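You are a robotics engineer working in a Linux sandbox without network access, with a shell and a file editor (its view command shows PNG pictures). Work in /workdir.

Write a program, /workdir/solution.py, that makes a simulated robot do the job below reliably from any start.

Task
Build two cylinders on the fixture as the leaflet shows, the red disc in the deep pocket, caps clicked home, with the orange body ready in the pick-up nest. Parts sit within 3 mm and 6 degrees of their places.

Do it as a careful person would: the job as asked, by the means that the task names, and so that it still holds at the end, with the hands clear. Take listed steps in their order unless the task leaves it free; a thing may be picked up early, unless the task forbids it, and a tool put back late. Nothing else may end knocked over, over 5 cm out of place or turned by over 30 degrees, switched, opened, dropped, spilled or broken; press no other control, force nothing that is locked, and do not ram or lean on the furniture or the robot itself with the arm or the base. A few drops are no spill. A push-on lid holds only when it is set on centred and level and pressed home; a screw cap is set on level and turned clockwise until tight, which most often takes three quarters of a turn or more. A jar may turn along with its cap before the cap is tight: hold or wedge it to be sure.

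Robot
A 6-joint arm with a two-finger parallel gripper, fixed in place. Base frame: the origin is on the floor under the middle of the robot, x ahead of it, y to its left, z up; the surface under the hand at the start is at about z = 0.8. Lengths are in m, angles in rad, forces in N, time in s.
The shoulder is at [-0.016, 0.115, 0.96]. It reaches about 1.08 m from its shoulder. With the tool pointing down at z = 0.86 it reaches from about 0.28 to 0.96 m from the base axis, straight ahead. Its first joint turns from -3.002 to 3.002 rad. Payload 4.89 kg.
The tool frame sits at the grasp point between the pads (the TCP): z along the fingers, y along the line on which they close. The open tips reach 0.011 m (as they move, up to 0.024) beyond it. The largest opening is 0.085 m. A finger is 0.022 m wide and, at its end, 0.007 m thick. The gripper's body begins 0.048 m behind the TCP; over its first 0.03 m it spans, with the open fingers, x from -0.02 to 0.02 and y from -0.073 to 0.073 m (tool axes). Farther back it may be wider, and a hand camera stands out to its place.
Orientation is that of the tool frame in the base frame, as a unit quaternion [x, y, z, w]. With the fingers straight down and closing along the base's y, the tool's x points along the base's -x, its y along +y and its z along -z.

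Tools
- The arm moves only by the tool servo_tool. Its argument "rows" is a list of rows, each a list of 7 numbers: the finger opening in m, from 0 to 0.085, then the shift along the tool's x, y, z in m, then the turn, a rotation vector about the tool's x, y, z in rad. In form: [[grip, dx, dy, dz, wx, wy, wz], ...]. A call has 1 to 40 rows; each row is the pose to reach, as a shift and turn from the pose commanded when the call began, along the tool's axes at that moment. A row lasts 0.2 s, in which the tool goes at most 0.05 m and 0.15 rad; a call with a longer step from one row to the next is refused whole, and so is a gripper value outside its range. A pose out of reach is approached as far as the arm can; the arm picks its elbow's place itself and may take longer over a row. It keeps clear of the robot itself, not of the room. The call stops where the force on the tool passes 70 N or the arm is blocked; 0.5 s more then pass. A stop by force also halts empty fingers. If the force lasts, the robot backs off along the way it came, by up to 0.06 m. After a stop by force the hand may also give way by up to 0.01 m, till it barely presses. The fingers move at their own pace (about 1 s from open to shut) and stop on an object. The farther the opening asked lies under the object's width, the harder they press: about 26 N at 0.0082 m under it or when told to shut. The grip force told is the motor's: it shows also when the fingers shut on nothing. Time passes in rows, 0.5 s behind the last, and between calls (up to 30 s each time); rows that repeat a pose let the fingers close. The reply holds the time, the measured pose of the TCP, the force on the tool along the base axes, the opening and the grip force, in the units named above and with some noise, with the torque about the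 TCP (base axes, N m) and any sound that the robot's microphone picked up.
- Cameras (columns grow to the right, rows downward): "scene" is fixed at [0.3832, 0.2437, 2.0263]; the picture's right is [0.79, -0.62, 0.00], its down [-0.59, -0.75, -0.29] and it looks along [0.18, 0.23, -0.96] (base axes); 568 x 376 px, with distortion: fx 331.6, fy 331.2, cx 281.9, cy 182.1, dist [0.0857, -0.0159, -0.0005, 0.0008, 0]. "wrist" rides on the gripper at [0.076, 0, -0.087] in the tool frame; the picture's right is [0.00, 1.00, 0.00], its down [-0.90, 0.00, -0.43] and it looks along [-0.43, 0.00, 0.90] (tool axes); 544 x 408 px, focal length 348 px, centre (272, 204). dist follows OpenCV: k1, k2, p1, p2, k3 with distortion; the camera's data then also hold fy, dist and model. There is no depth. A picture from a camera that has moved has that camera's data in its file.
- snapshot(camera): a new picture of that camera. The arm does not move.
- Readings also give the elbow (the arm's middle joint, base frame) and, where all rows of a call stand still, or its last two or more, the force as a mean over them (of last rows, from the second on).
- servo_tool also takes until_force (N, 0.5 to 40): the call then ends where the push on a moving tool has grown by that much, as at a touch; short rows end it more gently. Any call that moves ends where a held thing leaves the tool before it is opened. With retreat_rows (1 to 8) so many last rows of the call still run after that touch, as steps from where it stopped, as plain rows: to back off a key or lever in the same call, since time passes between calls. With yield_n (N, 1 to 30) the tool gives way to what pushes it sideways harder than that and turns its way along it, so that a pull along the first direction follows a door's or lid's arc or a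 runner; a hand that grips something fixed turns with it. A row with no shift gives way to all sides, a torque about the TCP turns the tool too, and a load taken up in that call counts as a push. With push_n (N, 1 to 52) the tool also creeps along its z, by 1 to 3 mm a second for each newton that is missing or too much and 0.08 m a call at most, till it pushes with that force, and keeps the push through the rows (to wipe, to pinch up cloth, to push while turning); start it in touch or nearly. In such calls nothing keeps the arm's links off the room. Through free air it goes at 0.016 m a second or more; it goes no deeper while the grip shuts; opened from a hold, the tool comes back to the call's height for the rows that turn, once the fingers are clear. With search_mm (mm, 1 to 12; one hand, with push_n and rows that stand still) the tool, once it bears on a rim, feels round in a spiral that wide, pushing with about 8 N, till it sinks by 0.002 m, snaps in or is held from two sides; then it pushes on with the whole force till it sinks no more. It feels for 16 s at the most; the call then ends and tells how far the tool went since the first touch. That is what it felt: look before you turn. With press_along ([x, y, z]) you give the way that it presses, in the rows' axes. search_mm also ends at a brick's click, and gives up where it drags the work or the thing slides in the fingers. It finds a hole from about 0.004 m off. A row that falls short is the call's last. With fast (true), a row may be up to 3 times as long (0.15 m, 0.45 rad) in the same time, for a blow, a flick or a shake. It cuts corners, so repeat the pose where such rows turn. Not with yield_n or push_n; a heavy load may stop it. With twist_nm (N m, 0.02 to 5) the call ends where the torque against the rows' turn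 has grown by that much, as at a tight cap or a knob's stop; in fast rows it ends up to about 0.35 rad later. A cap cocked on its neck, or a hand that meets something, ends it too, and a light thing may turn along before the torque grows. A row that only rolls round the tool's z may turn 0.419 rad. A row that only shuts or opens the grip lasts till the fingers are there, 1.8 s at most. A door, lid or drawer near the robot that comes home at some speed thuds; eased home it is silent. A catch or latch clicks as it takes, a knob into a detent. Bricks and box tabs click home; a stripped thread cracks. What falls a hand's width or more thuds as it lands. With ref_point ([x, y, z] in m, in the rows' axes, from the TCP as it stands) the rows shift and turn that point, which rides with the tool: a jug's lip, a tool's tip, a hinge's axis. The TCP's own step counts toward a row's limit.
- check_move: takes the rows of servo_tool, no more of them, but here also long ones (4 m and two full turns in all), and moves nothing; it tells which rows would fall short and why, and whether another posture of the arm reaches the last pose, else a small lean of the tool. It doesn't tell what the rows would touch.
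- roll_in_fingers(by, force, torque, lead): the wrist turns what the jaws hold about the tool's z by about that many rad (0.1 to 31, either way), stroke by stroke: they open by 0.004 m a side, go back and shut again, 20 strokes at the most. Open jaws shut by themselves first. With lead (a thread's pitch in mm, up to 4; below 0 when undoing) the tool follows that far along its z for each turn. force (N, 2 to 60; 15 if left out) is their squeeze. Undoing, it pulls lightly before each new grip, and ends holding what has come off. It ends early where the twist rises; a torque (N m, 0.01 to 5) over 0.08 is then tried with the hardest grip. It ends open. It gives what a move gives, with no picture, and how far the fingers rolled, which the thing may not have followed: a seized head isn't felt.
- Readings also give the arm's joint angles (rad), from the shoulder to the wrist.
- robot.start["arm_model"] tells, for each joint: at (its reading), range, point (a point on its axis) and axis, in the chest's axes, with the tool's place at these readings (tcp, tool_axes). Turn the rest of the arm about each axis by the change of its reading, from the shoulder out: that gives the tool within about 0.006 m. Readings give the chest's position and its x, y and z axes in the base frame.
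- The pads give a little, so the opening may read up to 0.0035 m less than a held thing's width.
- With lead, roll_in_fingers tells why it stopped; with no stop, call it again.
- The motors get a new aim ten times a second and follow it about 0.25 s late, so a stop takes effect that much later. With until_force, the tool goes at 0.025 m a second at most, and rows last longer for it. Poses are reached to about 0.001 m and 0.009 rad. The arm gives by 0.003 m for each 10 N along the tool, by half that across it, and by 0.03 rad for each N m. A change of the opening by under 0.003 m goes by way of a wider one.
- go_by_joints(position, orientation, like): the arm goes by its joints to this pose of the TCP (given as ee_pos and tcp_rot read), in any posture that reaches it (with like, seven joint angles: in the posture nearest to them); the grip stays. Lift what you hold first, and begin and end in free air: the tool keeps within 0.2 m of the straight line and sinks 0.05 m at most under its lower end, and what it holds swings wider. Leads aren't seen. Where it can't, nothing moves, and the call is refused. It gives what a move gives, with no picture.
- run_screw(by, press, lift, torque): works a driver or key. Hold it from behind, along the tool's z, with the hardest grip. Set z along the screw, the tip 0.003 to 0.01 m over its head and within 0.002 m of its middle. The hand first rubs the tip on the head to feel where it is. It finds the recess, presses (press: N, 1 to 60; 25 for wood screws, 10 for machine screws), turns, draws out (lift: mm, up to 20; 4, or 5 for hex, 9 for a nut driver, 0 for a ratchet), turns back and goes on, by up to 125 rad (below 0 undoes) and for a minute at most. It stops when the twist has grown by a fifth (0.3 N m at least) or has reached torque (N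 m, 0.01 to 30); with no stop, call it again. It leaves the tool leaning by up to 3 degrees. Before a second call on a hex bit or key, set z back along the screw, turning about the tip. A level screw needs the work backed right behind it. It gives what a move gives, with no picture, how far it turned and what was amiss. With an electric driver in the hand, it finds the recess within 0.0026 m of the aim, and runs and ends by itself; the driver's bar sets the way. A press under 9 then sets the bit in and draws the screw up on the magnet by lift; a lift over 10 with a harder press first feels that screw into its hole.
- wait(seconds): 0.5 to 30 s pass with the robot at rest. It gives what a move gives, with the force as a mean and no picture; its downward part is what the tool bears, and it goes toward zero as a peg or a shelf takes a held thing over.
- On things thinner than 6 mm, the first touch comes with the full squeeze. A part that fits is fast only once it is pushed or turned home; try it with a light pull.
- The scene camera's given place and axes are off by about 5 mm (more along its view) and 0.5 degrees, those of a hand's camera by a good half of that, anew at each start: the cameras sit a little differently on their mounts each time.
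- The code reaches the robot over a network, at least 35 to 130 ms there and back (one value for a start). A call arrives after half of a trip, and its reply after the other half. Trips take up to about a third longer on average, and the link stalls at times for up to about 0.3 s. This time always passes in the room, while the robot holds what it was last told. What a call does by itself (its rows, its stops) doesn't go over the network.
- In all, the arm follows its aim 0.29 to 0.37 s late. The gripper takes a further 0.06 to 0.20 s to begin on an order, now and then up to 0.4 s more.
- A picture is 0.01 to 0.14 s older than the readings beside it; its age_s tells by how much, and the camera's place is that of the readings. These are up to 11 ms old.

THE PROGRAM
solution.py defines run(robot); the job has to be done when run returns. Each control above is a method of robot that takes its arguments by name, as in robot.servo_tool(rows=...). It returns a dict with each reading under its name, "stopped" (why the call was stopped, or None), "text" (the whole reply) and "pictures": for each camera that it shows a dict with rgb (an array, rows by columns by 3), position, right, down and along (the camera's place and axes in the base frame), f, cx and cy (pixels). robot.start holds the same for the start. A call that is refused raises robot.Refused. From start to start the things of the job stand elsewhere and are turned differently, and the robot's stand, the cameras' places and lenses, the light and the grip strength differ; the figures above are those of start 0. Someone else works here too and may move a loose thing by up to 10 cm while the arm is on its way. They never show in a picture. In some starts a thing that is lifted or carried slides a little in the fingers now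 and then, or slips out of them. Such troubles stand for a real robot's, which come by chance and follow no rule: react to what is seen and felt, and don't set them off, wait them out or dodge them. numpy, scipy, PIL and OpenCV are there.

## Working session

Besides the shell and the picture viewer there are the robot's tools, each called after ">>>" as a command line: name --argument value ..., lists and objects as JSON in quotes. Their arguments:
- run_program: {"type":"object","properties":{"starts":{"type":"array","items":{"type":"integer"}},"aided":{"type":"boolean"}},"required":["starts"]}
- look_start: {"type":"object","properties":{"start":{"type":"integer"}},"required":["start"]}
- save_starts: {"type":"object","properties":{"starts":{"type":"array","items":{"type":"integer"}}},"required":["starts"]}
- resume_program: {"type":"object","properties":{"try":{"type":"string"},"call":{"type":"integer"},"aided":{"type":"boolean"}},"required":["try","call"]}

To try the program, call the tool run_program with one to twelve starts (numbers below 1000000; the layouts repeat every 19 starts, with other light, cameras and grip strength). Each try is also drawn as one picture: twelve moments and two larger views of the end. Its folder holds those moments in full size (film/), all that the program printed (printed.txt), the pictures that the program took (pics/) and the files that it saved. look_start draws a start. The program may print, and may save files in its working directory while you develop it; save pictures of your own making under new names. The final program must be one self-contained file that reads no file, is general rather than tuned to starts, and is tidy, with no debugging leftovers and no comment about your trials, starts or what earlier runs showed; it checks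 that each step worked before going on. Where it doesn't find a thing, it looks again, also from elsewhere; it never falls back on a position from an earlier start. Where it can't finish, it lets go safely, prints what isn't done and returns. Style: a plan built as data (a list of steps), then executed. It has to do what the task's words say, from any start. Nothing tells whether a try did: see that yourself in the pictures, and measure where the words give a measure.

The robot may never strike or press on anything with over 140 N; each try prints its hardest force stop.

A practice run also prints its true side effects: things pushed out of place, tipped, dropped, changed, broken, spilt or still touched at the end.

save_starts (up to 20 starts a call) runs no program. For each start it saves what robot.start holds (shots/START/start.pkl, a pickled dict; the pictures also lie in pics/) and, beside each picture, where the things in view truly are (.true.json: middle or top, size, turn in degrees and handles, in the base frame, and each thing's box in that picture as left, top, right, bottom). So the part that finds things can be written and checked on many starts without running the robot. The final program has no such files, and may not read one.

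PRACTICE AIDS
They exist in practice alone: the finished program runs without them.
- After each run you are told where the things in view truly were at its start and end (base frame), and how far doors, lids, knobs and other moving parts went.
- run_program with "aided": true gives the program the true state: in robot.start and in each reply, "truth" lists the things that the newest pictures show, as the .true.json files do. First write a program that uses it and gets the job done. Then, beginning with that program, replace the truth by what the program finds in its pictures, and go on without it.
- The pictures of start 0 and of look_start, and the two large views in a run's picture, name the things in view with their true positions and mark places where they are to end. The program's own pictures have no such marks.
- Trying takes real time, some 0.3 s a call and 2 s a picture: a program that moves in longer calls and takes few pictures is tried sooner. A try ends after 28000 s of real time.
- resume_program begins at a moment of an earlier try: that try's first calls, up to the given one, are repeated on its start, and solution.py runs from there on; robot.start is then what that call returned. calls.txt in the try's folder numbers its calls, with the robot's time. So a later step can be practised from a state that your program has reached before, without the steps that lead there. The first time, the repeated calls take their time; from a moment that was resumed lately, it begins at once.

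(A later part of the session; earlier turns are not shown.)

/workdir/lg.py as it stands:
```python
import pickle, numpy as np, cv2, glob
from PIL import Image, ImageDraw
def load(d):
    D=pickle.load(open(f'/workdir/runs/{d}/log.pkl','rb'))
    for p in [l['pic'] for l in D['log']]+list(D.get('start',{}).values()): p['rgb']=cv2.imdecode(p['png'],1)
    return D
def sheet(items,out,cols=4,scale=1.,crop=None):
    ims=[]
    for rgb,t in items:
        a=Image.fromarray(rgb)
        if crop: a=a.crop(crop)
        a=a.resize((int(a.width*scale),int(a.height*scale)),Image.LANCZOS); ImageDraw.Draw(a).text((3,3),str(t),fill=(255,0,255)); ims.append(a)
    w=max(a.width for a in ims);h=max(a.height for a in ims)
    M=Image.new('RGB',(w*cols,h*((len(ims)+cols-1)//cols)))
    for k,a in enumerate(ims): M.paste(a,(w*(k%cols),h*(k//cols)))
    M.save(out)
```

```bash
cd /workdir && cat src/d_arm.py src/e_grasp.py
```

```text
# ---------------------------------------------------------------- the arm

class Trouble(Exception):
    """Something didn't go as planned."""


class Arm:
    """Moves the hand in the station's frame and keeps track of the pose that it was told."""

    def __init__(self, robot):
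        self.robot, self.reading = robot, robot.start
        self.frame = Pose(800 * UP, AXES)
        self.mount = np.zeros(6)
        self.told = self.tool
        self.opening = 85
        self.held = None        # the part in the fingers, in the tool's axes

    @property
    def tool(self):
        return Pose(1000 * np.array(self.reading["ee_pos"]), Rotation.from_quat(self.reading["tcp_rot"]).as_matrix())

    @property
    def pose(self):
        return self.tool.seen_from(self.frame)

    @property
    def aim(self):
        return self.told.seen_from(self.frame)

    @property
    def width(self):
        return 1000 * self.reading["width"]

    def look(self, camera="wrist"):
        picture = self.robot.snapshot(camera=camera)["pictures"][camera]
        if camera == "wrist":
            return View(picture, self.frame, self.mount, self.tool, self.width)
        return View(picture, self.frame)

    def send(self, poses, **options):
        """One call through the poses. Tells whether it ran to its end."""
        steps = [pose.seen_from(self.aim) for pose in poses]
        rows = [[self.opening / 1000, *(step.place / 1000), *Rotation.from_matrix(step.axes).as_rotvec()] for step in steps]
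        self.reading = self.robot.servo_tool(rows=np.array(rows).tolist(), **options)
        stopped, end = self.reading["stopped"], self.frame.carrying(poses[-1])
        if not stopped:
            self.told = end
        elif "row's line" in stopped:
            way = unit(end.place - self.told.place)
            self.told = Pose(self.told.place + way * (way @ (self.tool.place - self.told.place)), end.axes)
        else:
            self.told = self.tool
        if self.held and (self.width < 3 or "left the tool" in (stopped or "")):
            name, self.held = self.held.kind.name, None
            raise Trouble(f"the {name} slipped out of the fingers")
        return not stopped

    def follow(self, poses, pace=35, rest=3, **options):
        """Goes through the poses in straight lines, by at most the pace in each row."""
        corners = [np.append(pose.place, hand_angles(pose)) for pose in (self.aim, *poses)]
        path = []
        for a, b in zip(corners, corners[1:]):
            count = int(max(np.linalg.norm(b[:3] - a[:3]) / pace, np.abs(b[3:] - a[3:]).sum() / 7)) + 1
            path += [hand(values[:3], *values[3:]) for values in np.linspace(a, b, count + 1)[1:]]
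        stretches = [path[first:first + 22] for first in range(0, len(path), 22)]
        stretches[-1] += path[-1:] * rest
        return all(self.send(stretch, **options) for stretch in stretches)

    def go(self, *poses, pace=35):
        """Goes through free air and makes sure that the hand has arrived."""
        if not self.follow(poses, pace):
            raise Trouble("the arm was stopped on its way")
        for _ in range(3):
            miss = self.pose.seen_from(poses[-1])
            if np.linalg.norm(miss.place) < 6 and Rotation.from_matrix(miss.axes).magnitude() < 0.025:
                return
            self.told = self.tool
            self.follow(poses[-1:], 15)
        raise Trouble("a pose is out of reach")

    def shift(self, way, pace=10, **options):
        """Moves by so much from the pose told. Tells whether it got there without a stop."""
        return self.follow([self.aim.shifted(way)], pace, rest=2, **options)

    def settle(self, point, target, tolerance):
        """Brings a point that rides with the tool onto the target, going by the measured pose."""
        for _ in range(6):
            miss = target - self.pose.outward(point)
            if np.hypot(miss[0], miss[1]) < tolerance and abs(miss[2]) < tolerance + 0.4:
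                return
            self.shift(miss * (0.6 if np.linalg.norm(miss) < 2 else 0.85))
        if np.linalg.norm(target - self.pose.outward(point)) > 2.5:
            raise Trouble("the hand didn't settle")

    def lower(self, depth, force, pace=1):
        """Goes down by the depth at most. Tells whether it touched something with that force."""
        return not self.shift(-depth * UP, max(pace, depth / 20), until_force=force)

    def grip(self, opening):
        self.opening = min(opening, 85)
        self.send([self.aim] * 4)

    def release(self, spare=7):
        """Opens the fingers by so much beyond what they hold."""
        self.held, opening = None, self.width + spare + 1
        for _ in range(3):
            self.grip(opening)
            if self.width > self.opening - 3:
                return
        raise Trouble("the fingers didn't open")

    def rise(self):
        """Goes straight up to where the empty hand is clear of everything."""
        if self.aim.place[2] < TRAVEL_HEIGHT - 10:
            self.follow([self.aim.shifted(20 * UP), self.aim.shifted(max(TRAVEL_HEIGHT - self.aim.place[2], 20) * UP)], 18, rest=1)

    def travel(self, pose, opening=85):
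        """Takes the empty hand to a pose, by way of the travel height."""
        self.rise()
        self.opening = opening
        self.go(*([pose.shifted((TRAVEL_HEIGHT - pose.place[2]) * UP)] if pose.place[2] < TRAVEL_HEIGHT else []), pose)

    def look_from(self, pose):
        self.travel(pose)
        return self.look()


# ---------------------------------------------------------------- planning a grasp

YAW_RANGE = (-85, 195)
PITCH_RANGE = (-40, 70)


@dataclass(frozen=True)
class Grasp:
    pose: Pose
    opening: float
    width: float
    sure: bool      # whether it is known how the part will sit in the fingers
    cost: float


def hand_points(opening):
    """Points on the outside of the fingers, the gripper, the camera and the wrist, in the tool's axes."""
    half, tip = opening / 2, fingertip(opening)
    points = [(x, side * (half + share * thickness), tip - back)
              for back, thickness in ((0, 7), (8, 8), (17, 13), (27, 18), (38, 22), (55, 32))
              for x, share, side in product(np.linspace(-11, 11, 5), (0, 0.5, 1), (1, -1))]
    points += product((-20, 0, 20), np.linspace(-1, 1, 15) * (60 + 0.15 * opening), (-48, -78))
    points += product((55, 75, 95), np.linspace(-40, 40, 6), (-77,))
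    wrist = [circle(-back * UP, radius, UP, 20)[0] for back, radius in ((85, 38), (160, 45), (242, 65))]
    return np.concatenate([points, *wrist])


class Ground:
    """The height of the hardware and of the given parts over the table."""

    def __init__(self, parts, free_at=None):
        self.boxes = np.array([box for box in HARDWARE.values() if free_at is None or not (
            box[0] < free_at[0] < box[1] and box[2] < free_at[1] < box[3] and free_at[2] < box[4] - 3)])
        self.discs = np.array([(*part.at((bottom + top) / 2)[:2], radius, part.at(top)[2] if part.tilt < 5 else part.rims[:, 2].max())
                               for part in parts for radius, bottom, top in part.kind.stack]).reshape(-1, 4)

    def height(self, points, margin=0):
        x, y = points[..., :1], points[..., 1:2]
        left, right, front, back, top = self.boxes.T
        boxes = top * ((x > left - margin) & (x < right + margin) & (y > front - margin) & (y < back + margin))
        middle_x, middle_y, radius, top = self.discs.T
        discs = top * (np.hypot(x - middle_x, y - middle_y) < radius + margin)
        return np.concatenate([boxes, discs], -1).max(-1)

    def clearance(self, points, margin):
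        return float((points[..., 2] - self.height(points, margin)).min())


def upright_pitch(axis):
    """The pitch of the hand that brings an axis, given in the tool's axes, nearest to upright."""
    return float(np.clip(np.degrees(np.arctan2(axis[0], -axis[2])) % 360 - (360 if axis[0] < 0 else 0), *PITCH_RANGE))


def grasp_options(part, ground, margin):
    """Ways to take hold of a part that keep the hand clear of the ground by the margin."""
    kind, standing = part.kind, part.tilt < 5
    _, bottom, top = kind.stack[-1]
    core = np.array([part.at(height) for height in np.arange(bottom + 0.25, top, 0.5)])
    heading = np.degrees(np.arctan2(part.axis[1], part.axis[0]))
    yaws = [*np.arange(-75, 196, 15), *(() if standing else np.clip((heading + np.array([-60, 120])) % 360 - 120, *YAW_RANGE))]
    for yaw, pitch, spare in product(yaws, (0, -15, PITCH_RANGE[0]), (12, 6)):
        axes = hand((0, 0, 0), yaw, pitch).axes
        square = abs(part.axis @ axes[:, 1]) < 0.15
        if pitch and (standing or not square or part.middle[1] > -60):
            continue
        rims = (part.rims - part.middle) @ axes
        opening = min(np.ptp(rims[:, 1]) + spare, 85)
        if standing:
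            opening = min(opening, kind.width + spare + 4)
        tip = fingertip(kind.width)
        fingers = np.concatenate([hand_points(opening), hand_points(kind.width)])
        for along in (0, -3, 3, -6, 6, -9, 9, -12, 12)[:3 if standing else None]:
            tips = part.at(kind.pinch) if standing else part.middle + 7 * axes[:, 2]
            pose = Pose(tips - axes @ (along, 0, tip), axes)
            lift = max(1.2 - ground.clearance(pose.outward(fingers), margin), 0)
            if standing and lift > (0 if margin > 1 else top - kind.pinch - 3):
                continue
            pose = pose.shifted(lift * UP)
            pinched, beside = (local[(np.abs(local[:, 0]) < 11 + slack) & (local[:, 2] < tip + slack)]
                               for local, slack in ((pose.inward(core), -1), (pose.inward(part.rims), 1.5)))
            length = len(pinched) / 2
            if length < 2:
                continue
            sure = square and np.abs(beside[:, 1]).max(initial=0) < kind.width / 2 + 1.5
            axis = part.axis @ axes
            left_over = Part(kind, UP, hand((0, 0, 0), 0, upright_pitch(axis)).axes @ axis).tilt if sure else part.tilt + 20
            cost = (0.1 * max(left_over - 22, 0) + 3 * (not square) + 0.02 * abs(pitch) + 0.15 * abs(along) * (2 if standing else 0.3)
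                    + (spare < 10) + lift * standing - 0.3 * min(length, 10))
            yield Grasp(pose, opening, kind.width if sure else np.ptp(rims[:, 1]), sure, cost)


def plan_grasp(part, ground, yaw, failed):
    """The best grasp near this yaw, and unlike the ones that have failed."""
    def cost(grasp):
        like = sum(abs(grasp.pose.axes[:, 1] @ other.pose.axes[:, 1]) > 0.9 for other in failed
                   if apart(other.pose.place, grasp.pose.place) < 20)
        return grasp.cost + 0.004 * abs(hand_angles(grasp.pose)[0] - yaw) + 4 * like

    options = [replace(grasp, cost=grasp.cost + penalty) for margin, penalty in ((2.5, 0), (0.5, 4), (-2, 12))
               for grasp in grasp_options(part, ground, margin)]
    if not options:
        raise Trouble(f"the fingers can't get at the {part.kind.name}")
    return min(options, key=cost)
```

```bash
cd /workdir && cat src/f_job.py; cat hooks.py; cat dv.py; cat tr.sh
```

```text
# ---------------------------------------------------------------- the job

ATTEMPTS = 10
GOOD_FIT = 0.55
PECKS = [(0, 0), (0, 0), (0.8, 0), (-0.8, 0), (0, 0.8), (0, -0.8), (1.6, 0), (-1.6, 0), (1, 1.2), (-1, -1.2),
         (-1, 1.2), (1, -1.2), (2.5, 0), (-2.5, 0), (3.4, 0), (-3.4, 0)]


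class Job:
    """What is known of the station and its parts, and the actions that the plan names."""

    def __init__(self, robot):
        self.arm = Arm(robot)
        self.survey = []        # the first pictures, each with the pose that it was taken from
        self.loose = {}         # for each open step, its part as it was last seen
        self.strayed = set()    # the steps whose part may have fallen since
        self.bodies = {}        # for each site, the body in it
        self.closed = set()     # the sites whose body has a cap
        self.failed = []        # grasps that didn't work

    # ------------------------------------------------------------ getting the lie of the land

    def prepare(self):
        for _ in range(3):
            try:
                self.find_station()
                return self.take_survey()
            except Trouble as trouble:
                print(f"Looking again: {trouble}.")
        raise Trouble("the station wasn't found")

    def first_sight(self):
        """The station's frame roughly, from the scene camera or else from turning the hand camera about."""
        arm = self.arm
        views, here = [arm.look("scene")], arm.aim.place
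        for yaw in (None, 90, 45, 0, -45, -90):
            if yaw is not None:
                self.arm.follow([hand(here, yaw + hand_angles(hand((0, 0, 0), 0).seen_from(Pose(UP, arm.frame.axes)))[0])])
                views += [arm.look(), arm.look("scene")]
            for view, tolerance in product(views, (25, 40)):
                if frame := match_station(view, tolerance, 4):
                    return frame
        for view in views:
            if frame := match_station(view, 15, 3):
                return frame
        raise Trouble("the parts rail isn't in sight")

    def find_station(self):
        arm = self.arm
        arm.frame = self.first_sight()
        for _ in range(4):
            frame = match_station(arm.look_from(hand(*OVERVIEW)), 15, 3)
            if frame is None:
                break
            moved, arm.frame = apart(frame.place, arm.frame.place), frame
            if moved < 20:
                return
        raise Trouble("the parts rail isn't under the hand")

    def take_survey(self):
        """Calibrates the hand camera, ties the frame to the fixture and the nest, and places the parts."""
        arm = self.arm
        views = [arm.look_from(hand(*stop)) for stop in SURVEY]
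        arm.mount, parts, miss = calibrate(views, [Part(step.kind, np.array(step.home, float)) for step in LANDMARKS])
        if miss > 0.5:
            raise Trouble("the pictures of the parts don't agree")
        rise = np.median([part.foot[2] - step.home[2] for part, step in zip(parts, LANDMARKS)])
        self.reframe(views, Pose(rise * UP, AXES))
        nominal, seen = [], []
        for outline in (FIXTURE_OUTLINE, NEST_OUTLINE):
            middle = outline_of(*outline)[0].mean(0)
            close = [view for view in views if view.camera.inward(middle)[2] < 240 and view.shows(Part(CAP, middle), 0.95)]
            shift, fit = fit_outline(close, outline, 18) if close else (None, 0)
            if fit < GOOD_FIT:
                raise Trouble("the fixture or the nest wasn't recognised")
            nominal.append(middle)
            seen.append(middle + shift)
        self.reframe(views, rigid_fit(nominal, seen, 0))
        self.survey = [(view.tool.seen_from(arm.frame), view) for view in views]
        for step in PLAN:
            guess = Part(step.kind, np.array(step.home, float))
            self.loose[step] = scan([view for view in views if view.shows(guess, 1)] or views[:1], guess, 27)

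    def reframe(self, views, correction):
        self.arm.frame = self.arm.frame.carrying(correction)
        for view in views:
            view.set_camera(self.arm.frame, self.arm.mount)

    def ground(self, step, free_at=None):
        """Everything that stands about, apart from the step's own part."""
        others = [part for other, part in self.loose.items() if other is not step]
        caps = [Part(CAP, self.bodies[site].at(self.bodies[site].kind.height - RECESS)) for site in self.closed]
        return Ground([*others, *self.bodies.values(), *caps], free_at)

    # ------------------------------------------------------------ finding a part

    def inspect(self, place, yaws):
        """Pictures of a place from above, with the camera on different sides of it."""
        x, y = np.clip(place[0], -400, 400), np.clip(place[1], -230, 210)
        if y > 90:
            x = np.clip(x, -235, 30)
        here = hand_angles(self.arm.aim)[0]
        order = yaws if abs(here - yaws[0]) <= abs(here - yaws[-1]) else yaws[::-1]
        return [self.arm.look_from(hand((x, y, max(TRAVEL_HEIGHT, place[2] + 85)), yaw)) for yaw in order]

    def locate(self, step):
        """The step's part as it is now: first where it was last seen, then wherever something has changed."""
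        kind, last = step.kind, self.loose[step]
        if step not in self.strayed:
            views = self.inspect(last.middle, (90, 0))
            lowest = SHALLOW.rim if apart(last.foot, SHALLOW.floor) < 3 else -np.inf
            part = refine(views, scan(views, last, 8, lowest), AXES, lowest)
            if part.fit > GOOD_FIT and abs(part.foot[2] - last.foot[2]) < 2.5:
                return replace(part, foot=np.append(part.foot[:2], last.foot[2]))
            print(f"The {kind.name} isn't where it was.")
        best = Part(kind, last.foot)
        for place in self.clues(step):
            part = self.examine(step, place)
            best = max(best, part, key=lambda other: other.fit)
            if best.fit > GOOD_FIT + 0.1:
                break
        if best.fit < GOOD_FIT - 0.1:
            raise Trouble(f"the {kind.name} wasn't found")
        return best

    def clues(self, step):
        """Places where the step's part may be, found by taking the first pictures again."""
        kind, last = step.kind, self.loose[step].middle
        if last[1] < -60:
            yield last
        nearest = sorted(self.survey, key=lambda stop: apart(stop[1].on_level(stop[1].centre - (0, 40), 0), last))
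        views, maps, tried = [], [], []
        for batch, reach in ((nearest[:7], 110), (nearest[7:], 330)):
            for pose, earlier in (stop for stop in self.survey if any(stop is other for other in batch)):
                views.append(self.arm.look_from(hand(pose.place, *hand_angles(pose))))
                maps.append(newly_seen(views[-1], earlier, kind))
            places = block((max(last[0] - reach, -420), max(last[1] - reach, -230), 4), (min(last[0] + reach, 420), min(last[1] + reach, 300), 68), 4)
            for place in likely_places(views, maps, kind, places):
                if all(apart(place, other) > 10 for other in tried):
                    tried.append(place)
                    yield place
            yield np.array(step.home) + kind.height / 2 * UP

    def examine(self, step, place):
        """The step's part in whatever pose fits best near this place."""
        kind = step.kind
        views = self.inspect(place, (180, 90, 0))
        if kind.hue:
            place = (likely_places(views, [view.coloured(kind) for view in views], kind, block(place - 20, place + 20, 2)) or [place])[0]
        part = fit_any_pose(views, kind, place)
        if part.tilt < (4 if kind.rings else 12):
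            part = refine(views, part.turned(UP), AXES)
        if any(apart(part.middle, self.bodies[site].foot) < 8 for site in self.closed):
            return replace(part, fit=0)
        return part

    # ------------------------------------------------------------ taking and carrying

    def pick(self, step, part):
        """Grips the part and notes how it sits in the fingers."""
        arm, kind = self.arm, step.kind
        grasp = plan_grasp(part, self.ground(step, part.middle if part.tilt > 5 else None), step.site.yaw, self.failed)
        tips = fingertip(grasp.width) * UP
        target = grasp.pose.outward(tips)
        above = part.rims[:, 2].max() + 8 - grasp.pose.outward(hand_points(grasp.opening))[:, 2].min()
        above = max(above, 8 - self.ground(step).clearance(grasp.pose.outward(hand_points(grasp.opening)), 6))
        arm.travel(grasp.pose.shifted(above * UP), grasp.opening)
        arm.settle(tips, target + above * UP, 0.9)
        self.confirm(part)
        self.failed.append(grasp)
        if arm.lower(above, 5, 3):
            if arm.pose.outward(tips)[2] > target[2] + 2.5:
                raise Trouble(f"the fingers touched something above the {kind.name}")
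            arm.shift(1.2 * UP)
        else:
            arm.settle(tips, target, 0.8)
        arm.grip(0)
        if not kind.width - 4.5 < arm.width < grasp.width + 2 if grasp.sure else arm.width < 3:
            arm.grip(grasp.opening)
            raise Trouble(f"the fingers didn't close on the {kind.name} as expected")
        self.failed.pop()
        held = part.seen_from(arm.pose)
        if grasp.sure:
            held = held.turned(held.axis * (1, 0, 1))
            held = replace(held, foot=held.foot * (1, 0, 1))
        arm.held = held
        return grasp

    def confirm(self, part):
        """Makes sure with a last look that the part is still under the hand."""
        view = self.arm.look()
        if part.tilt < 5 and view.shows(part, 0.6):
            seen = scan([view], part, 6)
            if seen.fit < 0.3 or (seen.fit > GOOD_FIT and apart(seen.foot, part.foot) > 2.5):
                raise Trouble(f"the {part.kind.name} is no longer under the hand")

    def sight_held(self):
        """Where a picture shows the held part, in the tool's axes. Only wide parts show well enough."""
        arm = self.arm
        if not arm.held.kind.rings:
            return arm.held
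        pose, views = arm.pose, [arm.look()]
        part, plane = arm.held.carried_by(pose), pose.axes.T[[0, 2]]
        leans = [part.turned(turn(pose.axes[:, 1], angle) @ part.axis) for angle in range(-12, 13, 3)]
        rough = max((best_shift(views, lean, grid(8, 1, *plane), outline_score) for lean in leans), key=lambda other: other.fit)
        leans = [rough.turned(turn(pose.axes[:, 1], angle) @ rough.axis) for angle in range(-6, 7)]
        return max((best_shift(views, best_shift(views, lean, grid(2.4, 0.6, *plane), edge_score), grid(0.6, 0.15, *plane), edge_score)
                    for lean in leans), key=lambda other: other.fit).seen_from(pose)

    def carry(self, step, goal, yaw):
        """Carries the held part low over the hardware, by way of the gate if it has to cross the duct."""
        arm = self.arm
        start, (first_yaw, pitch) = arm.aim.place, hand_angles(arm.aim)
        stops = [(start[0], start[1], first_yaw)]
        if (start[1] < 150) != (goal[1] < 150) or 30 < start[1] < 150:
            gate = np.clip(start[0] if start[1] > 30 else goal[0], *GATE)
            stops.append((gate, np.clip(start[1], 0, 165), first_yaw))
            stops.append((gate, np.clip(goal[1], 0, 165), yaw))
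        stops.append((goal[0], goal[1], yaw))
        load = np.concatenate([hand_points(arm.width), arm.held.rims])
        swept = np.concatenate([hand((x, y, 0), turned, pitch).outward(load)
                                for a, b in zip(stops, stops[1:]) for x, y, turned in np.linspace(a, b, 25)])
        height = max(9 - self.ground(step, arm.held.carried_by(arm.pose).middle).clearance(swept, 5), start[2] + 10)
        self.strayed.add(step)
        arm.shift((height - start[2]) * UP, 12)
        arm.go(*(hand((x, y, height), turned, pitch) for x, y, turned in stops[1:]), pace=22)

    def lay_down(self, step, stand_up):
        """Puts the held part on the bare table, turned as near to upright as the hand allows."""
        arm = self.arm
        pitch = upright_pitch(arm.held.axis) if stand_up else hand_angles(arm.aim)[1]
        yaw = 0 if stand_up else min((0, 90, 180), key=lambda turned: (hand((0, 0, 0), turned).axes @ arm.held.axis)[0])
        self.carry(step, BARE_TABLE, yaw)
        tilted = hand((*BARE_TABLE, 0), yaw, pitch)
        load = np.concatenate([hand_points(arm.width), hand_points(arm.width + 16), arm.held.rims])
        middle = tilted.outward(arm.held.middle)
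        resting = tilted.shifted((BARE_TABLE[0] - middle[0], BARE_TABLE[1] - middle[1], -tilted.outward(load)[:, 2].min()))
        arm.go(resting.shifted(20 * UP), pace=12)
        arm.lower(arm.pose.place[2] - resting.place[2] - 8, 4, 3) or arm.lower(14, 3)
        self.loose[step] = arm.held.carried_by(arm.pose)
        arm.shift(0.8 * UP)
        arm.release(15)
        arm.shift(40 * UP)

    # ------------------------------------------------------------ the actions of the plan

    def bring(self, step, first_sight, goal, rim):
        """Carries the held part over the goal and down to just above the rim, upright."""
        arm = self.arm
        self.carry(step, goal, step.site.yaw)
        now = self.sight_held()
        slid, leant = now.middle - first_sight.middle, now.axis - first_sight.axis
        if np.linalg.norm(slid) > 1 or np.linalg.norm(leant) > 0.05:
            print(f"The {step.kind.name} has slid in the fingers.")
            arm.held = replace(arm.held, foot=arm.held.foot + slid).turned(arm.held.axis + leant)
        axes = hand((0, 0, 0), step.site.yaw, upright_pitch(arm.held.axis)).axes
        arm.go(Pose(np.append(goal[:2], rim + 10) - axes @ arm.held.foot, axes), pace=10)

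    def foot_height(self):
        return self.arm.pose.outward(self.arm.held.foot)[2]

    def enter(self, goal, rim, floor, force):
        """Lowers the held part through the rim. Where it lands on the rim, it is lifted and tried a little aside."""
        arm = self.arm
        arm.settle(arm.held.foot, np.append(goal[:2], rim + 10), 1.2)
        start = rim + 2.5
        if arm.lower(self.foot_height() - start, force, 1.5):
            start = self.foot_height() + 2.5
            arm.shift(2.5 * UP)
        for aside in PECKS:
            arm.settle(arm.held.foot, np.append(goal[:2] + arm.pose.axes[:2, :2] @ aside, start), 0.45)
            touched = arm.lower(self.foot_height() - floor, force)
            if not touched or self.foot_height() < start - 4.3:
                return
            arm.shift((start - self.foot_height()) * UP)
        raise Trouble(f"the {arm.held.kind.name} doesn't go in")

    def seat(self, step, first_sight):
        site = step.site
        goal = np.array(site.floor)
        self.bring(step, first_sight, goal, site.rim)
        self.enter(goal, site.rim, goal[2] - 2.5, 3)
        if self.foot_height() > goal[2] + 1:
            self.arm.lower(self.foot_height() - goal[2] + 2, 5)
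        self.let_go(step)

    def insert(self, step, first_sight):
        """The part is let go inside the bore, with the fingertips still above the body."""
        arm, body = self.arm, self.bodies[step.site]
        top = body.at(body.kind.height)
        self.bring(step, first_sight, top, top[2] + 4 - RECESS)
        below_tips = arm.pose.outward(hand_points(arm.width))[:, 2].min() - self.foot_height()
        self.enter(top, top[2] - RECESS, top[2] + 2 - below_tips, 3)
        self.let_go(step)

    def close(self, step, first_sight):
        body = self.bodies[step.site]
        top = body.at(body.kind.height)
        self.bring(step, first_sight, top, top[2])
        self.enter(top, top[2] + 0.8, top[2] - RECESS - 1, 6)
        self.arm.lower(self.foot_height() - top[2] + RECESS + 4, 10)
        self.let_go(step)

    def let_go(self, step):
        self.loose[step] = self.arm.held.carried_by(self.arm.pose)
        self.arm.release()
        self.arm.rise()

    # ------------------------------------------------------------ checking

    def is_done(self, step):
        """Looks whether the step's part is in its place. A cap is also pressed home and felt."""
        site, kind = step.site, step.kind
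        if step.action == "insert":
            body = self.bodies[site]
            views = [self.arm.look_from(hand(body.foot + (45, 0, TRAVEL_HEIGHT - body.foot[2]), 0)), *self.inspect(body.middle, (90,))]
            return gleam_in_bore(views, kind, body) > 0.25
        foot = np.array(site.floor) if step.action == "seat" else self.bodies[site].at(self.bodies[site].kind.height - RECESS)
        lowest = site.rim if step.action == "seat" else foot[2] + RECESS - 0.5
        views = self.inspect(foot, (90, 0))
        part = refine(views, scan(views, Part(kind, foot), 4, lowest), AXES, lowest)
        if part.fit < 0.45 or apart(part.foot, foot) > 2.2 or abs(part.foot[2] - foot[2]) > (2 if step.action == "seat" else 4.5):
            return False
        if face_score(views, part) < face_score(views, part.turned(-UP)):
            return False
        if step.action == "close":
            return self.press_home(step, foot + kind.height * UP)
        self.bodies[site] = replace(part, foot=np.append(part.foot[:2], foot[2]))
        return True

    def press_home(self, step, top):
        """Presses a cap with the shut fingers. Tells whether its top is then as low as that of a clicked one."""
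        arm, tips = self.arm, fingertip(0) * UP
        arm.travel(hand(top + (fingertip(0) + 14) * UP, step.site.yaw), 0)
        arm.grip(0)
        for force in (20, 30, 38):
            arm.settle(tips, top + 7 * UP, 1)
            arm.lower(20, force)
            pressed = arm.pose.outward(tips)[2]
            arm.shift((top[2] + 7 - pressed) * UP)
            if abs(pressed - top[2] - 0.3) < 1.5:
                self.closed.add(step.site)
                return True
        return False

    # ------------------------------------------------------------ carrying out a step

    def attempt(self, step):
        part = self.loose[step] = self.locate(step)
        if part.tilt < 5:
            self.strayed.discard(step)
        grasp = self.pick(step, part)
        try:
            if part.tilt < 5:
                getattr(self, step.action)(step, self.sight_held())
            else:
                print(f"The {step.kind.name} has fallen over and is stood up again.")
                self.lay_down(step, grasp.sure)
        except Trouble:
            if not self.arm.held:
                self.loose[step] = part.turned(UP).seen_from(Pose(part.foot - self.arm.pose.place * (1, 1, 0), AXES))
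            raise

    def perform(self, step):
        for _ in range(ATTEMPTS):
            try:
                if self.arm.held:
                    self.lay_down(step, True)
                self.attempt(step)
            except Trouble as trouble:
                print(f"Trouble: {trouble}.")
            try:
                if not self.arm.held and step in self.strayed and apart(self.loose[step].foot, step.site.floor) < 45 and self.is_done(step):
                    del self.loose[step]
                    return True
            except Trouble as trouble:
                print(f"Trouble: {trouble}.")
        return False

    def leave(self):
        """Lets go of what is held, low over the bare table, and takes the hand away."""
        try:
            if self.arm.held:
                self.lay_down(None, True)
            self.arm.travel(hand(*OVERVIEW)) if self.survey else None
        except Trouble as trouble:
            print(f"Trouble: {trouble}.")


def run(robot):
    job, steps = Job(robot), list(PLAN)
    try:
        job.prepare()
        while steps and job.perform(steps[0]):
            print(f"Done: {steps.pop(0)}.")
    except (Trouble, robot.Refused) as trouble:
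        print(f"Stopped: {trouble}.")
    job.leave()
    print("Not done: " + "; ".join(map(str, steps)) + "." if steps else "The job is done.")


# ======== dev hooks
import pickle as _pk, time as _tm, traceback as _tb, sys as _sys
np.set_printoptions(suppress=True, precision=1, linewidth=200)
_L=[]; _T=open('trace.txt','w',buffering=1); _n=[0]; _truth=[None]
_KN={'red disc part':RED,'green practice body':GREEN,'orange practice body':ORANGE,'wide white piston':WHITE,'narrow brass piston':BRASS,'copper spring':SPRING,'yellow practice cap':CAP}
def _w(*a): print(_n[0],*a,file=_T)
_print=print
def print(*a,**k):
    if 'file' in k: return _print(*a,**k)
    _w('>>>',*a)
    if not str(a[0]).startswith('Done'): _print(*a)
def _f(x):
    if isinstance(x,Part): return f"<{x.kind.name[:6]} {np.round(x.foot,2).tolist()} ax {np.round(x.axis,2).tolist() if x.tilt>.01 else ''} fit {x.fit:.2f}>"
    if isinstance(x,Grasp): return f"<grasp {x.pose.place} {np.round(hand_angles(x.pose))} op {x.opening:.0f} w {x.width:.0f} sure {x.sure} cost {x.cost:.1f}>"
    if isinstance(x,Pose): return f"<pose {x.place} {np.degrees(np.arctan2(x.axes[1,0],x.axes[0,0])):.2f}>"
    if isinstance(x,(tuple,list)): return '['+' '.join(map(_f,x))+']'
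    if isinstance(x,float): return f'{x:.2f}'
    if isinstance(x,View): return 'V'
    return str(x)
def _wrap(o,name):
    g=getattr(o,name) if o else globals()[name]
    def h(*a,**k):
        t=_tm.process_time(); r=g(*a,**k); t=_tm.process_time()-t; _w('   ',name,'->',_f(r),f'({t:.0f}s)' if t>2 else ''); return r
    setattr(o,name,h) if o else globals().__setitem__(name,h)
for _k in ('calibrate','fit_outline','plan_grasp','gleam_in_bore','fit_any_pose','likely_places','match_station'): _wrap(None,_k)
for _k in ('locate','examine','sight_held','is_done','press_home'): _wrap(Job,_k)
def _callers(): return '/'.join([f.name for f in _tb.extract_stack() if f.name not in('h','run','_run','perform','attempt','<genexpr>','<listcomp>','follow','_send','_look','_callers','<module>','_refine')][-3:])
_s0=Arm.send
def _send(s,poses,**k):
    _n[0]+=1
    try: return _s0(s,poses,**k)
    finally:
        r=s.reading; c=_callers()
        if 'look_from' not in c and 'rise' not in c or r['stopped']:
            _w(c,'t',r['time_s'],s.pose.place,np.round(hand_angles(s.pose),1),'foot %s'%s.pose.outward(s.held.foot) if s.held else '','F',np.array(r.get('mean force') or r['contact_force']),'w %.1f'%s.width,(r['stopped'] or '')[:30],[l for l in r['text'].split('\n') if 'heard' in l] or '')
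Arm.send=_send
def _look(s,camera='wrist'):
    _n[0]+=1; r=s.robot.snapshot(camera=camera); p=r['pictures'][camera]; c=_callers()
    v=View(p,s.frame,s.mount,s.tool,s.width) if camera=='wrist' else View(p,s.frame)
    q=dict(p); rgb=q.pop('rgb'); q['png']=cv2.imencode('.jpg',rgb,[cv2.IMWRITE_JPEG_QUALITY,97,cv2.IMWRITE_JPEG_SAMPLING_FACTOR,0x111111])[1]
    T=r.get('truth') or []; T=T['things'] if isinstance(T,dict) else T
    _L.append(dict(n=_n[0],tag=c,cam=camera,pic=q,tool=(s.tool.place,s.tool.axes),width=s.width,frame=(s.frame.place,s.frame.axes),mount=s.mount,truth=T))
    near=[(apart(s.frame.inward(1000*np.array(t['centre'])),s.pose.place),i,t) for i,t in enumerate(T) if t['name'] in _KN]
    _w('look',c,s.pose.place,*[f"| {t['name'][:8]} {s.frame.inward(1000*np.array(t['centre']))} t{t.get('tilt')}"+(f" inhand {s.tool.inward(1000*np.array(t['centre']))}" if s.held else '') for d,i,t in sorted(near) if d<(15 if s.held else 50)])
    return v
Arm.look=_look
_r0=refine
def _refine(*a,**k):
    r=_r0(*a,**k)
    if 'calibrate' not in _callers(): _w('    refine',_f(r))
    return r
refine=_refine
_run=run
def run(robot):
    try: _run(robot)
    except Exception: _print(_tb.format_exc()[-900:]); _w(_tb.format_exc())
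    finally: _pk.dump(_L,open('log.pkl','wb'))
import glob,pickle,time,sys
exec(''.join(open(f).read() for f in sorted(glob.glob('/workdir/src/*.py'))))
from lg import sheet
np.set_printoptions(suppress=True,precision=2,linewidth=200)
KN={'red disc part':RED,'green practice body':GREEN,'orange practice body':ORANGE,'wide white piston':WHITE,'narrow brass piston':BRASS,'copper spring':SPRING,'yellow practice cap':CAP}
class Log:
    def __init__(s,d):
        s.L=pickle.load(open(f'/workdir/runs/{d}/log.pkl','rb')); s.by={l['n']:l for l in s.L}; s.frame=Pose(*s.L[-1]['frame']); s.mount=s.L[-1]['mount']; s.c={}
    def __getitem__(s,n):
        if n not in s.c:
            l=s.by[n]; p=dict(l['pic']); p['rgb']=cv2.imdecode(p['png'],1)
            v=View(p,s.frame,s.mount,Pose(*l['tool']),l['width']) if l['cam']=='wrist' else View(p,s.frame); v.raw=p['rgb']; v.n=n; v.tag=l['tag']
            v.truth=[(KN[t['name']],s.frame.inward(np.array(t['centre'])*1000),t) for t in l['truth'] if t['name'] in KN]; s.c[n]=v
        return s.c[n]
    def between(s,a,b): return [s[n] for n in s.by if a<=n<=b]
    def before(s,n,k): return [s[m] for m in s.by if m<=n][-k:] if False else [s[m] for m in [m for m in s.by if m<=n][-k:]]
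def draw(v,parts,k=2,crop=None):
    im=cv2.resize(v.raw,None,fx=k,fy=k,interpolation=cv2.INTER_CUBIC)
    for p in parts:
        P,N,o=part_edges(v,p)
        for q,oo in zip(v.pixels(P),o): cv2.circle(im,tuple(((q+.5)*k*16-8).astype(int)),12,(0,255,255) if oo else (255,0,255),-1,cv2.LINE_AA,4)
    if crop is not None:
        c=(v.pixels(np.array(crop[0],float))*k).astype(int); h=crop[1]*k
        im=cv2.copyMakeBorder(im,h,h,h,h,cv2.BORDER_CONSTANT)[max(c[1],0):c[1]+2*h,max(c[0],0):c[0]+2*h]
    return im
#!/bin/bash
# tr.sh run from to [pattern to drop]
awk -v a=$2 -v b=$3 '$1>=a && $1<=b' runs/$1/trace.txt | grep -v "look_from\|take_survey\|${4:-settle}" | sed 's/_run_code\///; s/_run_module_as_main\///; s/  */ /g; s/stopped in row/STOP/' | cut -c1-170
```

```bash
cd /workdir && ls runs | tail -8; ls runs/013_start0; ./tr.sh 013_start0 0 175 "xxxx" | head -170
```

```text
012_start12
012_start14
012_start16
012_start3
012_start7
013_start0
013_start14
013_start5
calls.txt
film
film.png
log.pkl
pics
printed.txt
solution.py
trace.txt
1 look prepare/find_station/first_sight [404.1 388.6 358. ]
1 match_station -> <pose [619. 249. 800.] -45.46> 
3 match_station -> <pose [623.5 255.4 800. ] -44.87> 
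39 calibrate -> [[ 3.9 -3. 4.2 -0. 0. 0. ] [<red di [-55.38, 189.37, 26.96] ax fit 0.00> <yellow [-40.61, -2.35, 6.7] ax fit 0.00> <green [-206.73, -2.02, 6.86] ax fit 0.
39 fit_outline -> [[-4.7 -2. -0.2] 0.79] 
39 fit_outline -> [[-4.9 -2. -0.2] 0.80] 
43 refine <red di [-50.4, 191.3, 27.3] ax fit 0.94>
43 locate -> <red di [-50.4, 191.3, 27.0] ax fit 0.94> 
43 plan_grasp -> <grasp [-50.4 191.3 67.5] [0. 0.] op 52 w 40 sure True cost -1.8> 
44 pick/travel/go t 75.3 [-50.5 191. 80.8] [-0.1 -0.1] F [ 0.1 0.1 -0.1] w 52.5 
45 look pick/confirm [-50.5 191. 80.8] | red disc [-50. 190.9 39.1] t0
46 pick/lower/shift t 77.6 [-50.3 191. 67.4] [-0.1 -0.1] F [-0.3 -0.2 -0.1] w 52.5 
47 pick/grip t 79.5 [-50.3 191. 67.6] [-0.1 -0.1] F [ 0.2 -0. 0.2] w 40.0 
48 look sight_held [-50.3 191. 67.6] | red disc [-50. 190.9 39.1] t0 inhand [-0.3 -0. 28.5]
48 sight_held -> <red di [2.25, -0.0, 38.43] ax [-0.04, 0.0, -1.0] fit 2.51> 
49 bring/carry/shift t 81.2 [-50.3 191. 79.6] [-0.1 -0.1] foot [-50.4 190.9 39. ] F [-0.2 -0.2 -0.1] w 40.0 
50 bring/carry/go t 83.2 [-97.5 191.5 79.7] [-0.1 -0.1] foot [-97.6 191.4 39.1] F [-0.3 0.5 0. ] w 40.0 
51 look seat/bring/sight_held [-97.5 191.5 79.7] | red disc [-97.4 191.7 52.1] t0 inhand [-0.1 0.3 27.6]
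51 sight_held -> <red di [-1.06, -0.0, 41.94] ax [0.01, 0.0, -1.0] fit 3.30> 
51 >>> The red disc has slid in the fingers.
52 seat/bring/go t 84.9 [-98.6 191.2 84.4] [-0.1 3. ] foot [-97.8 191.3 40.2] F [-0.2 -0. 0. ] w 40.0 
53 enter/lower/shift t 87.2 [-98.9 191.1 76.3] [-0.1 3. ] foot [-98. 191.2 32.1] F [-0.1 -0. -0.2] w 40.0 
54 enter/settle/shift t 88.5 [-99.1 192.2 76.3] [-0.1 3. ] foot [-98.3 192.3 32.1] F [-0.1 0.1 -0.5] w 40.0 
55 enter/settle/shift t 89.8 [-99.1 192.2 76.3] [-0.1 3. ] foot [-98.3 192.3 32.1] F [ 0. 0.1 -0.5] w 40.0 
56 enter/settle/shift t 91.1 [-99.1 192.2 76.3] [-0.1 3. ] foot [-98.3 192.3 32.1] F [ 0.1 -0.1 -0.4] w 40.0 
57 enter/settle/shift t 92.5 [-98.9 191.1 77. ] [-0.1 3. ] foot [-98. 191.2 32.8] F [ 0.1 -0.1 -0.3] w 40.0 
58 enter/settle/shift t 93.8 [-98.9 191.1 77. ] [-0.1 3. ] foot [-98. 191.2 32.8] F [ 0.1 -0.2 -0.3] w 40.0 
59 enter/settle/shift t 95.1 [-99.2 192.2 76.1] [-0.1 3. ] foot [-98.4 192.3 31.9] F [ 0.1 -0.1 -0.1] w 40.0 
60 enter/lower/shift t 98.1 [-98.3 192.2 68.3] [-0.1 2.9] foot [-97.4 192.4 24.1] F [ 0.4 -0.7 -0.2] w 40.0 STOP 12: the force o 
61 seat/lower/shift t 99.6 [-98.5 192.2 68.5] [-0.1 2.9] foot [-97.6 192.3 24.3] F [ 1.3 -0.7 0.4] w 40.0 STOP 4: the force on 
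62 let_go/release/grip t 101.3 [-99.5 192. 68.5] [-0.1 2.9] F [ 0.2 -0.1 0.1] w 47.5 
67 refine <red di [-94.2, 193.2, 17.0] ax fit 0.57>
67 is_done -> False 
81 likely_places -> [[-95.6 194.3 36. ] [-43.6 202.3 4. ] [-123.6 238.3 4. ]] 
87 likely_places -> [[-95.6 192.3 34. ]] 
87 fit_any_pose -> <red di [-102.55, 190.97, 24.95] ax [0.53, 0.1, 0.84] fit 0.98> 
87 examine -> <red di [-102.55, 190.97, 24.95] ax [0.53, 0.1, 0.84] fit 0.98> (2s)
87 locate -> <red di [-102.55, 190.97, 24.95] ax [0.53, 0.1, 0.84] fit 0.98> (2s)
87 plan_grasp -> <grasp [-96. 192.3 53.7] [0. 0.] op 54 w 40 sure True cost -3.0> 
88 pick/travel/go t 147.7 [-96.7 193.2 125.1] [27.5 0.1] F [-1. -0.3 -1.1] w 54.7 
89 pick/travel/go t 150.2 [-96.6 192.1 84.9] [-0.2 0.1] F [ 0.1 -0.1 -0.2] w 54.7 
90 look pick/confirm [-96.6 192.1 84.9] | red disc [-95.2 192.4 35.1] t31
91 pick/lower/shift t 153.6 [-96.6 192.5 53.1] [-0.2 0.1] F [ 0.1 -0.1 -0. ] w 54.7 
92 pick/grip t 155.5 [-96.5 192.3 53.3] [-0.2 0.1] F [-0.2 -0.2 0.2] w 40.0 
92 >>> The red disc has fallen over and is stood up again.
93 lay_down/carry/shift t 157.2 [-96.5 192.3 82.6] [-0.2 0.1] foot [-102.6 192.2 54.2] F [-0.2 -0. -0.4] w 40.0 
94 lay_down/carry/go t 161.8 [ -61.3 -114.2 82.7] [-0.2 0.1] foot [ -67.4 -114.2 54.3] F [-0.2 -0.3 -0.3] w 40.0 
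95 lay_down/go t 164.1 [ -70.1 -115.1 47. ] [ -0.2 -32. ] foot [ -60.1 -115.1 19.7] F [0.1 0. 0.3] w 40.0 
96 lay_down/lower/shift t 166.0 [ -70.2 -114.9 35.1] [ -0.2 -32. ] foot [ -60.3 -115. 7.8] F [ 0.1 0.2 -0.1] w 40.0 
97 lay_down/lower/shift t 168.6 [ -70.1 -114.6 28.3] [ -0.2 -32. ] foot [ -60.1 -114.7 1. ] F [ 0.5 -0.4 0.5] w 40.0 STOP 10: the force o 
98 lay_down/shift t 169.9 [ -70.1 -114.6 29.4] [ -0.2 -32. ] foot [ -60.1 -114.7 2.1] F [-0. 0.1 -0.3] w 40.0 
99 lay_down/release/grip t 171.8 [ -70. -114.7 29.4] [ -0.2 -32. ] F [-0. 0.1 0.1] w 55.8 
100 lay_down/shift t 173.9 [ -69.9 -114.9 70.1] [ -0.2 -32. ] F [ 0.4 -0.1 0.1] w 55.8 
107 likely_places -> [[ -60.2 -114.7 15.5]] 
107 fit_any_pose -> <red di [-59.59, -114.1, 0.01] ax [-0.0, -0.02, 1.0] fit 1.00> 
107 refine <red di [-59.49, -114.42, 0.01] ax fit 1.00>
107 examine -> <red di [-59.49, -114.42, 0.01] ax fit 1.00> 
107 locate -> <red di [-59.49, -114.42, 0.01] ax fit 1.00> 
107 plan_grasp -> <grasp [ -59.5 -114.4 40.5] [0. 0.] op 52 w 40 sure True cost -1.8> 
108 pick/travel/go t 193.3 [ -60. -114.5 125.2] [27.7 0.1] F [ 0.2 -0.4 0.1] w 51.9 
109 pick/travel/go t 196.0 [ -59.1 -114. 53.9] [0.2 0.1] F [ 0.1 0.3 -0.3] w 51.9 
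110 look pick/confirm [ -59.1 -114. 53.9] | red disc [ -59.2 -114.5 12.1] t0
111 pick/lower/shift t 198.2 [ -59.3 -114.5 41.3] [0.2 0.1] F [0.1 0.3 0.1] w 51.9 
112 pick/grip t 200.1 [ -59.3 -114.5 41.4] [0.2 0.1] F [-0. -0.1 0.3] w 39.7 
113 look sight_held [ -59.3 -114.5 41.4] | red disc [ -59.2 -114.5 13.1] t0 inhand [-0.2 0. 28.3]
113 sight_held -> <red di [-1.89, -0.0, 43.03] ax [0.02, 0.0, -1.0] fit 3.04> 
114 bring/carry/shift t 202.3 [ -59.5 -114.2 85.5] [0.2 0.1] foot [ -59.7 -114.2 44.1] F [-0.1 -0.1 0. ] w 39.7 
115 bring/carry/go t 206.8 [-98.5 191. 85.4] [0.2 0.1] foot [-98.7 191. 44. ] F [0.1 0.2 0.1] w 39.7 
116 look seat/bring/sight_held [-98.5 191. 85.4] | red disc [-98.1 191. 57.1] t0 inhand [-0.5 0. 28.3]
116 sight_held -> <red di [-1.44, -0.0, 42.48] ax [0.02, 0.0, -1.0] fit 3.29> 
117 seat/bring/go t 208.5 [-98.5 190.9 81.3] [0.2 0.1] foot [-98.7 190.9 39.9] F [-0.3 -0. -0.3] w 39.7 
118 enter/lower/shift t 210.6 [-98.4 191.8 74.4] [0.2 0.1] foot [-98.6 191.8 33. ] F [ 0.1 0.3 -0.4] w 39.7 
119 enter/lower/shift t 215.5 [-98.2 191.9 55.7] [0.2 0.1] foot [-98.4 191.9 14.3] F [0.2 0.1 0.1] w 39.7 STOP 22: the force o 
120 let_go/release/grip t 217.2 [-98.2 191.9 55.8] [0.2 0.1] F [0. 0. 0.1] w 47.8 
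125 refine <red di [-98.0, 192.4, 13.5] ax fit 0.92>
125 is_done -> True 
125 >>> Done: red disc to the deep pocket.
129 refine <wide w [-89.1, 9.6, 8.2] ax fit 0.81>
129 locate -> <wide w [-89.1, 9.6, 7.0] ax fit 0.81> 
129 plan_grasp -> <grasp [-89.1 9.6 42. ] [0. 0.] op 24 w 8 sure True cost -2.1> 
130 pick/travel/go t 234.4 [-88.2 9. 57.8] [0.3 0.1] F [ 0.2 0.4 -0.4] w 23.6 
131 pick/settle/shift t 235.7 [-88.1 9.1 57.8] [0.3 0.1] F [ 0.2 0.1 -0.2] w 23.6 
132 pick/settle/shift t 237.0 [-89.3 10. 58. ] [0.3 0.1] F [ 0.2 -0.2 -0. ] w 23.6 
133 look pick/confirm [-89.3 10. 58. ] | wide whi [-88.6 10. 16.1] t0
134 pick/lower/shift t 239.4 [-89.9 10.1 42.1] [0.3 0.1] F [ 0. 0.1 -0.1] w 23.6 
135 pick/settle/shift t 240.7 [-89.3 10.3 41.8] [0.3 0.1] F [ 0. 0.3 -0. ] w 23.6 
136 pick/grip t 242.7 [-89.3 10.3 41.8] [0.3 0.1] F [-0. -0.1 0.1] w 8.2 
136 sight_held -> <wide w [-0.27, -0.0, 34.84] ax [0.0, -0.0, -1.0] fit 0.81> 
137 bring/carry/shift t 244.6 [-89.2 10. 82.7] [0.3 0.1] foot [-89. 10. 47.9] F [-0.4 -0.2 -0.2] w 8.2 
138 bring/carry/go t 248.1 [-98.1 192.1 81.8] [0.3 0.1] foot [-97.9 192.1 47. ] F [-0.1 0.1 -0.1] w 8.2 
138 sight_held -> <wide w [-0.27, -0.0, 34.84] ax [0.0, -0.0, -1.0] fit 0.81> 
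139 insert/bring/go t 249.6 [-99.2 192.9 82.9] [0.3 0.1] foot [-99. 192.9 48.1] F [-0. -0.1 0.1] w 8.2 
140 enter/settle/shift t 250.9 [-98.2 192.2 80.8] [0.3 0.1] foot [-98. 192.1 46. ] F [ 0.1 0.1 -0.2] w 8.2 
141 enter/lower/shift t 253.3 [-97.3 192.1 73. ] [0.3 0.1] foot [-97.1 192.1 38.2] F [ 0. -0.2 0.3] w 8.2 
142 enter/settle/shift t 254.7 [-98.4 191.9 71.7] [0.3 0.1] foot [-98.2 191.9 36.9] F [0. 0. 0.1] w 8.2 
143 enter/settle/shift t 256.0 [-97.5 192.7 72.7] [0.3 0.1] foot [-97.3 192.7 37.9] F [ 0.1 0. -0.4] w 8.2 
144 enter/settle/shift t 257.3 [-98.3 192.8 72.9] [0.3 0.1] foot [-98.1 192.8 38.1] F [-0.3 -0.4 -0.1] w 8.2 
145 enter/lower/shift t 260.0 [-98.2 193. 64.5] [0.3 0.1] foot [-98. 193. 29.7] F [-0.3 -0.1 -0.2] w 8.2 
146 let_go/release/grip t 262.1 [-98.2 193. 64.5] [0.3 0.1] F [-0.1 -0. 0. ] w 16.7 
151 gleam_in_bore -> 0.73 
151 is_done -> True 
151 >>> Done: wide white piston to the deep pocket.
155 refine <copper [-144.0, -0.1, 7.0] ax fit 0.99>
155 locate -> <copper [-144.0, -0.1, 7.0] ax fit 0.99> 
155 plan_grasp -> <grasp [-144. -0.1 40.6] [0. 0.] op 27 w 15 sure True cost -3.0> 
156 pick/travel/go t 279.4 [-143.1 -0.8 60.5] [0.2 0. ] F [ 0.1 -0.1 -0.3] w 27.8 
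157 pick/settle/shift t 280.7 [-144.3 0.4 60.6] [0.2 0. ] F [-0.2 0. -0.1] w 27.8 
158 look pick/confirm [-144.3 0.4 60.6] | copper s [-143.8 0.2 13.1] t0
159 pick/lower/shift t 283.3 [-144.1 0.4 40.3] [0.2 0. ] F [ 0.2 -0.2 0.1] w 27.8 
160 pick/grip t 285.2 [-144.1 0.3 40.3] [0.2 0. ] F [ 0. -0. -0.] w 16.0 
160 sight_held -> <copper [-0.13, -0.0, 33.34] ax [0.0, 0.0, -1.0] fit 0.99> 
161 bring/carry/shift t 287.1 [-143.9 0.2 81. ] [0.2 0. ] foot [-143.8 0.2 47.7] F [-0.1 0.3 0.1] w 16.0 
162 bring/carry/go t 291.2 [-97.8 192.2 81.2] [0.3 0. ] foot [-97.7 192.2 47.9] F [0.1 0.4 0.2] w 16.0 
162 sight_held -> <copper [-0.13, -0.0, 33.34] ax [0.0, 0.0, -1.0] fit 0.99> 
163 insert/bring/go t 292.8 [-97.6 192. 82. ] [0.3 0. ] foot [-97.5 192. 48.7] F [-0.3 0. 0. ] w 16.0 
164 enter/settle/shift t 294.1 [-99. 192.9 79.3] [0.3 0. ] foot [-98.9 192.9 46. ] F [-0.1 -0. 0.2] w 16.0 
165 enter/lower/shift t 296.4 [-98.8 192.9 70.5] [0.3 0. ] foot [-98.7 192.9 37.2] F [-0.1 -0.1 -0.1] w 16.0 
166 enter/settle/shift t 297.7 [-97.9 192.9 70.4] [0.3 0. ] foot [-97.7 192.9 37.1] F [0. 0. 0.2] w 16.0 
167 enter/settle/shift t 299.0 [-97.9 191.9 71.4] [0.3 0. ] foot [-97.8 191.9 38.1] F [0.2 0.3 0.1] w 16.0 
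168 enter/settle/shift t 300.3 [-99. 191.8 70.2] [0.3 0. ] foot [-98.9 191.8 36.9] F [-0.4 0.1 -0.2] w 16.0 
169 enter/settle/shift t 301.6 [-98.1 192.8 71.1] [0.3 0. ] foot [-98. 192.8 37.8] F [-0.1 -0.2 -0.2] w 16.0 
170 enter/lower/shift t 304.1 [-98.1 193. 65.2] [0.3 0. ] foot [-97.9 193. 31.9] F [-0.1 -0. 0. ] w 16.0 
171 let_go/release/grip t 306.0 [-98.1 193. 65.2] [0.3 0. ] F [ 0.1 -0.1 -0.1] w 24.1 
```

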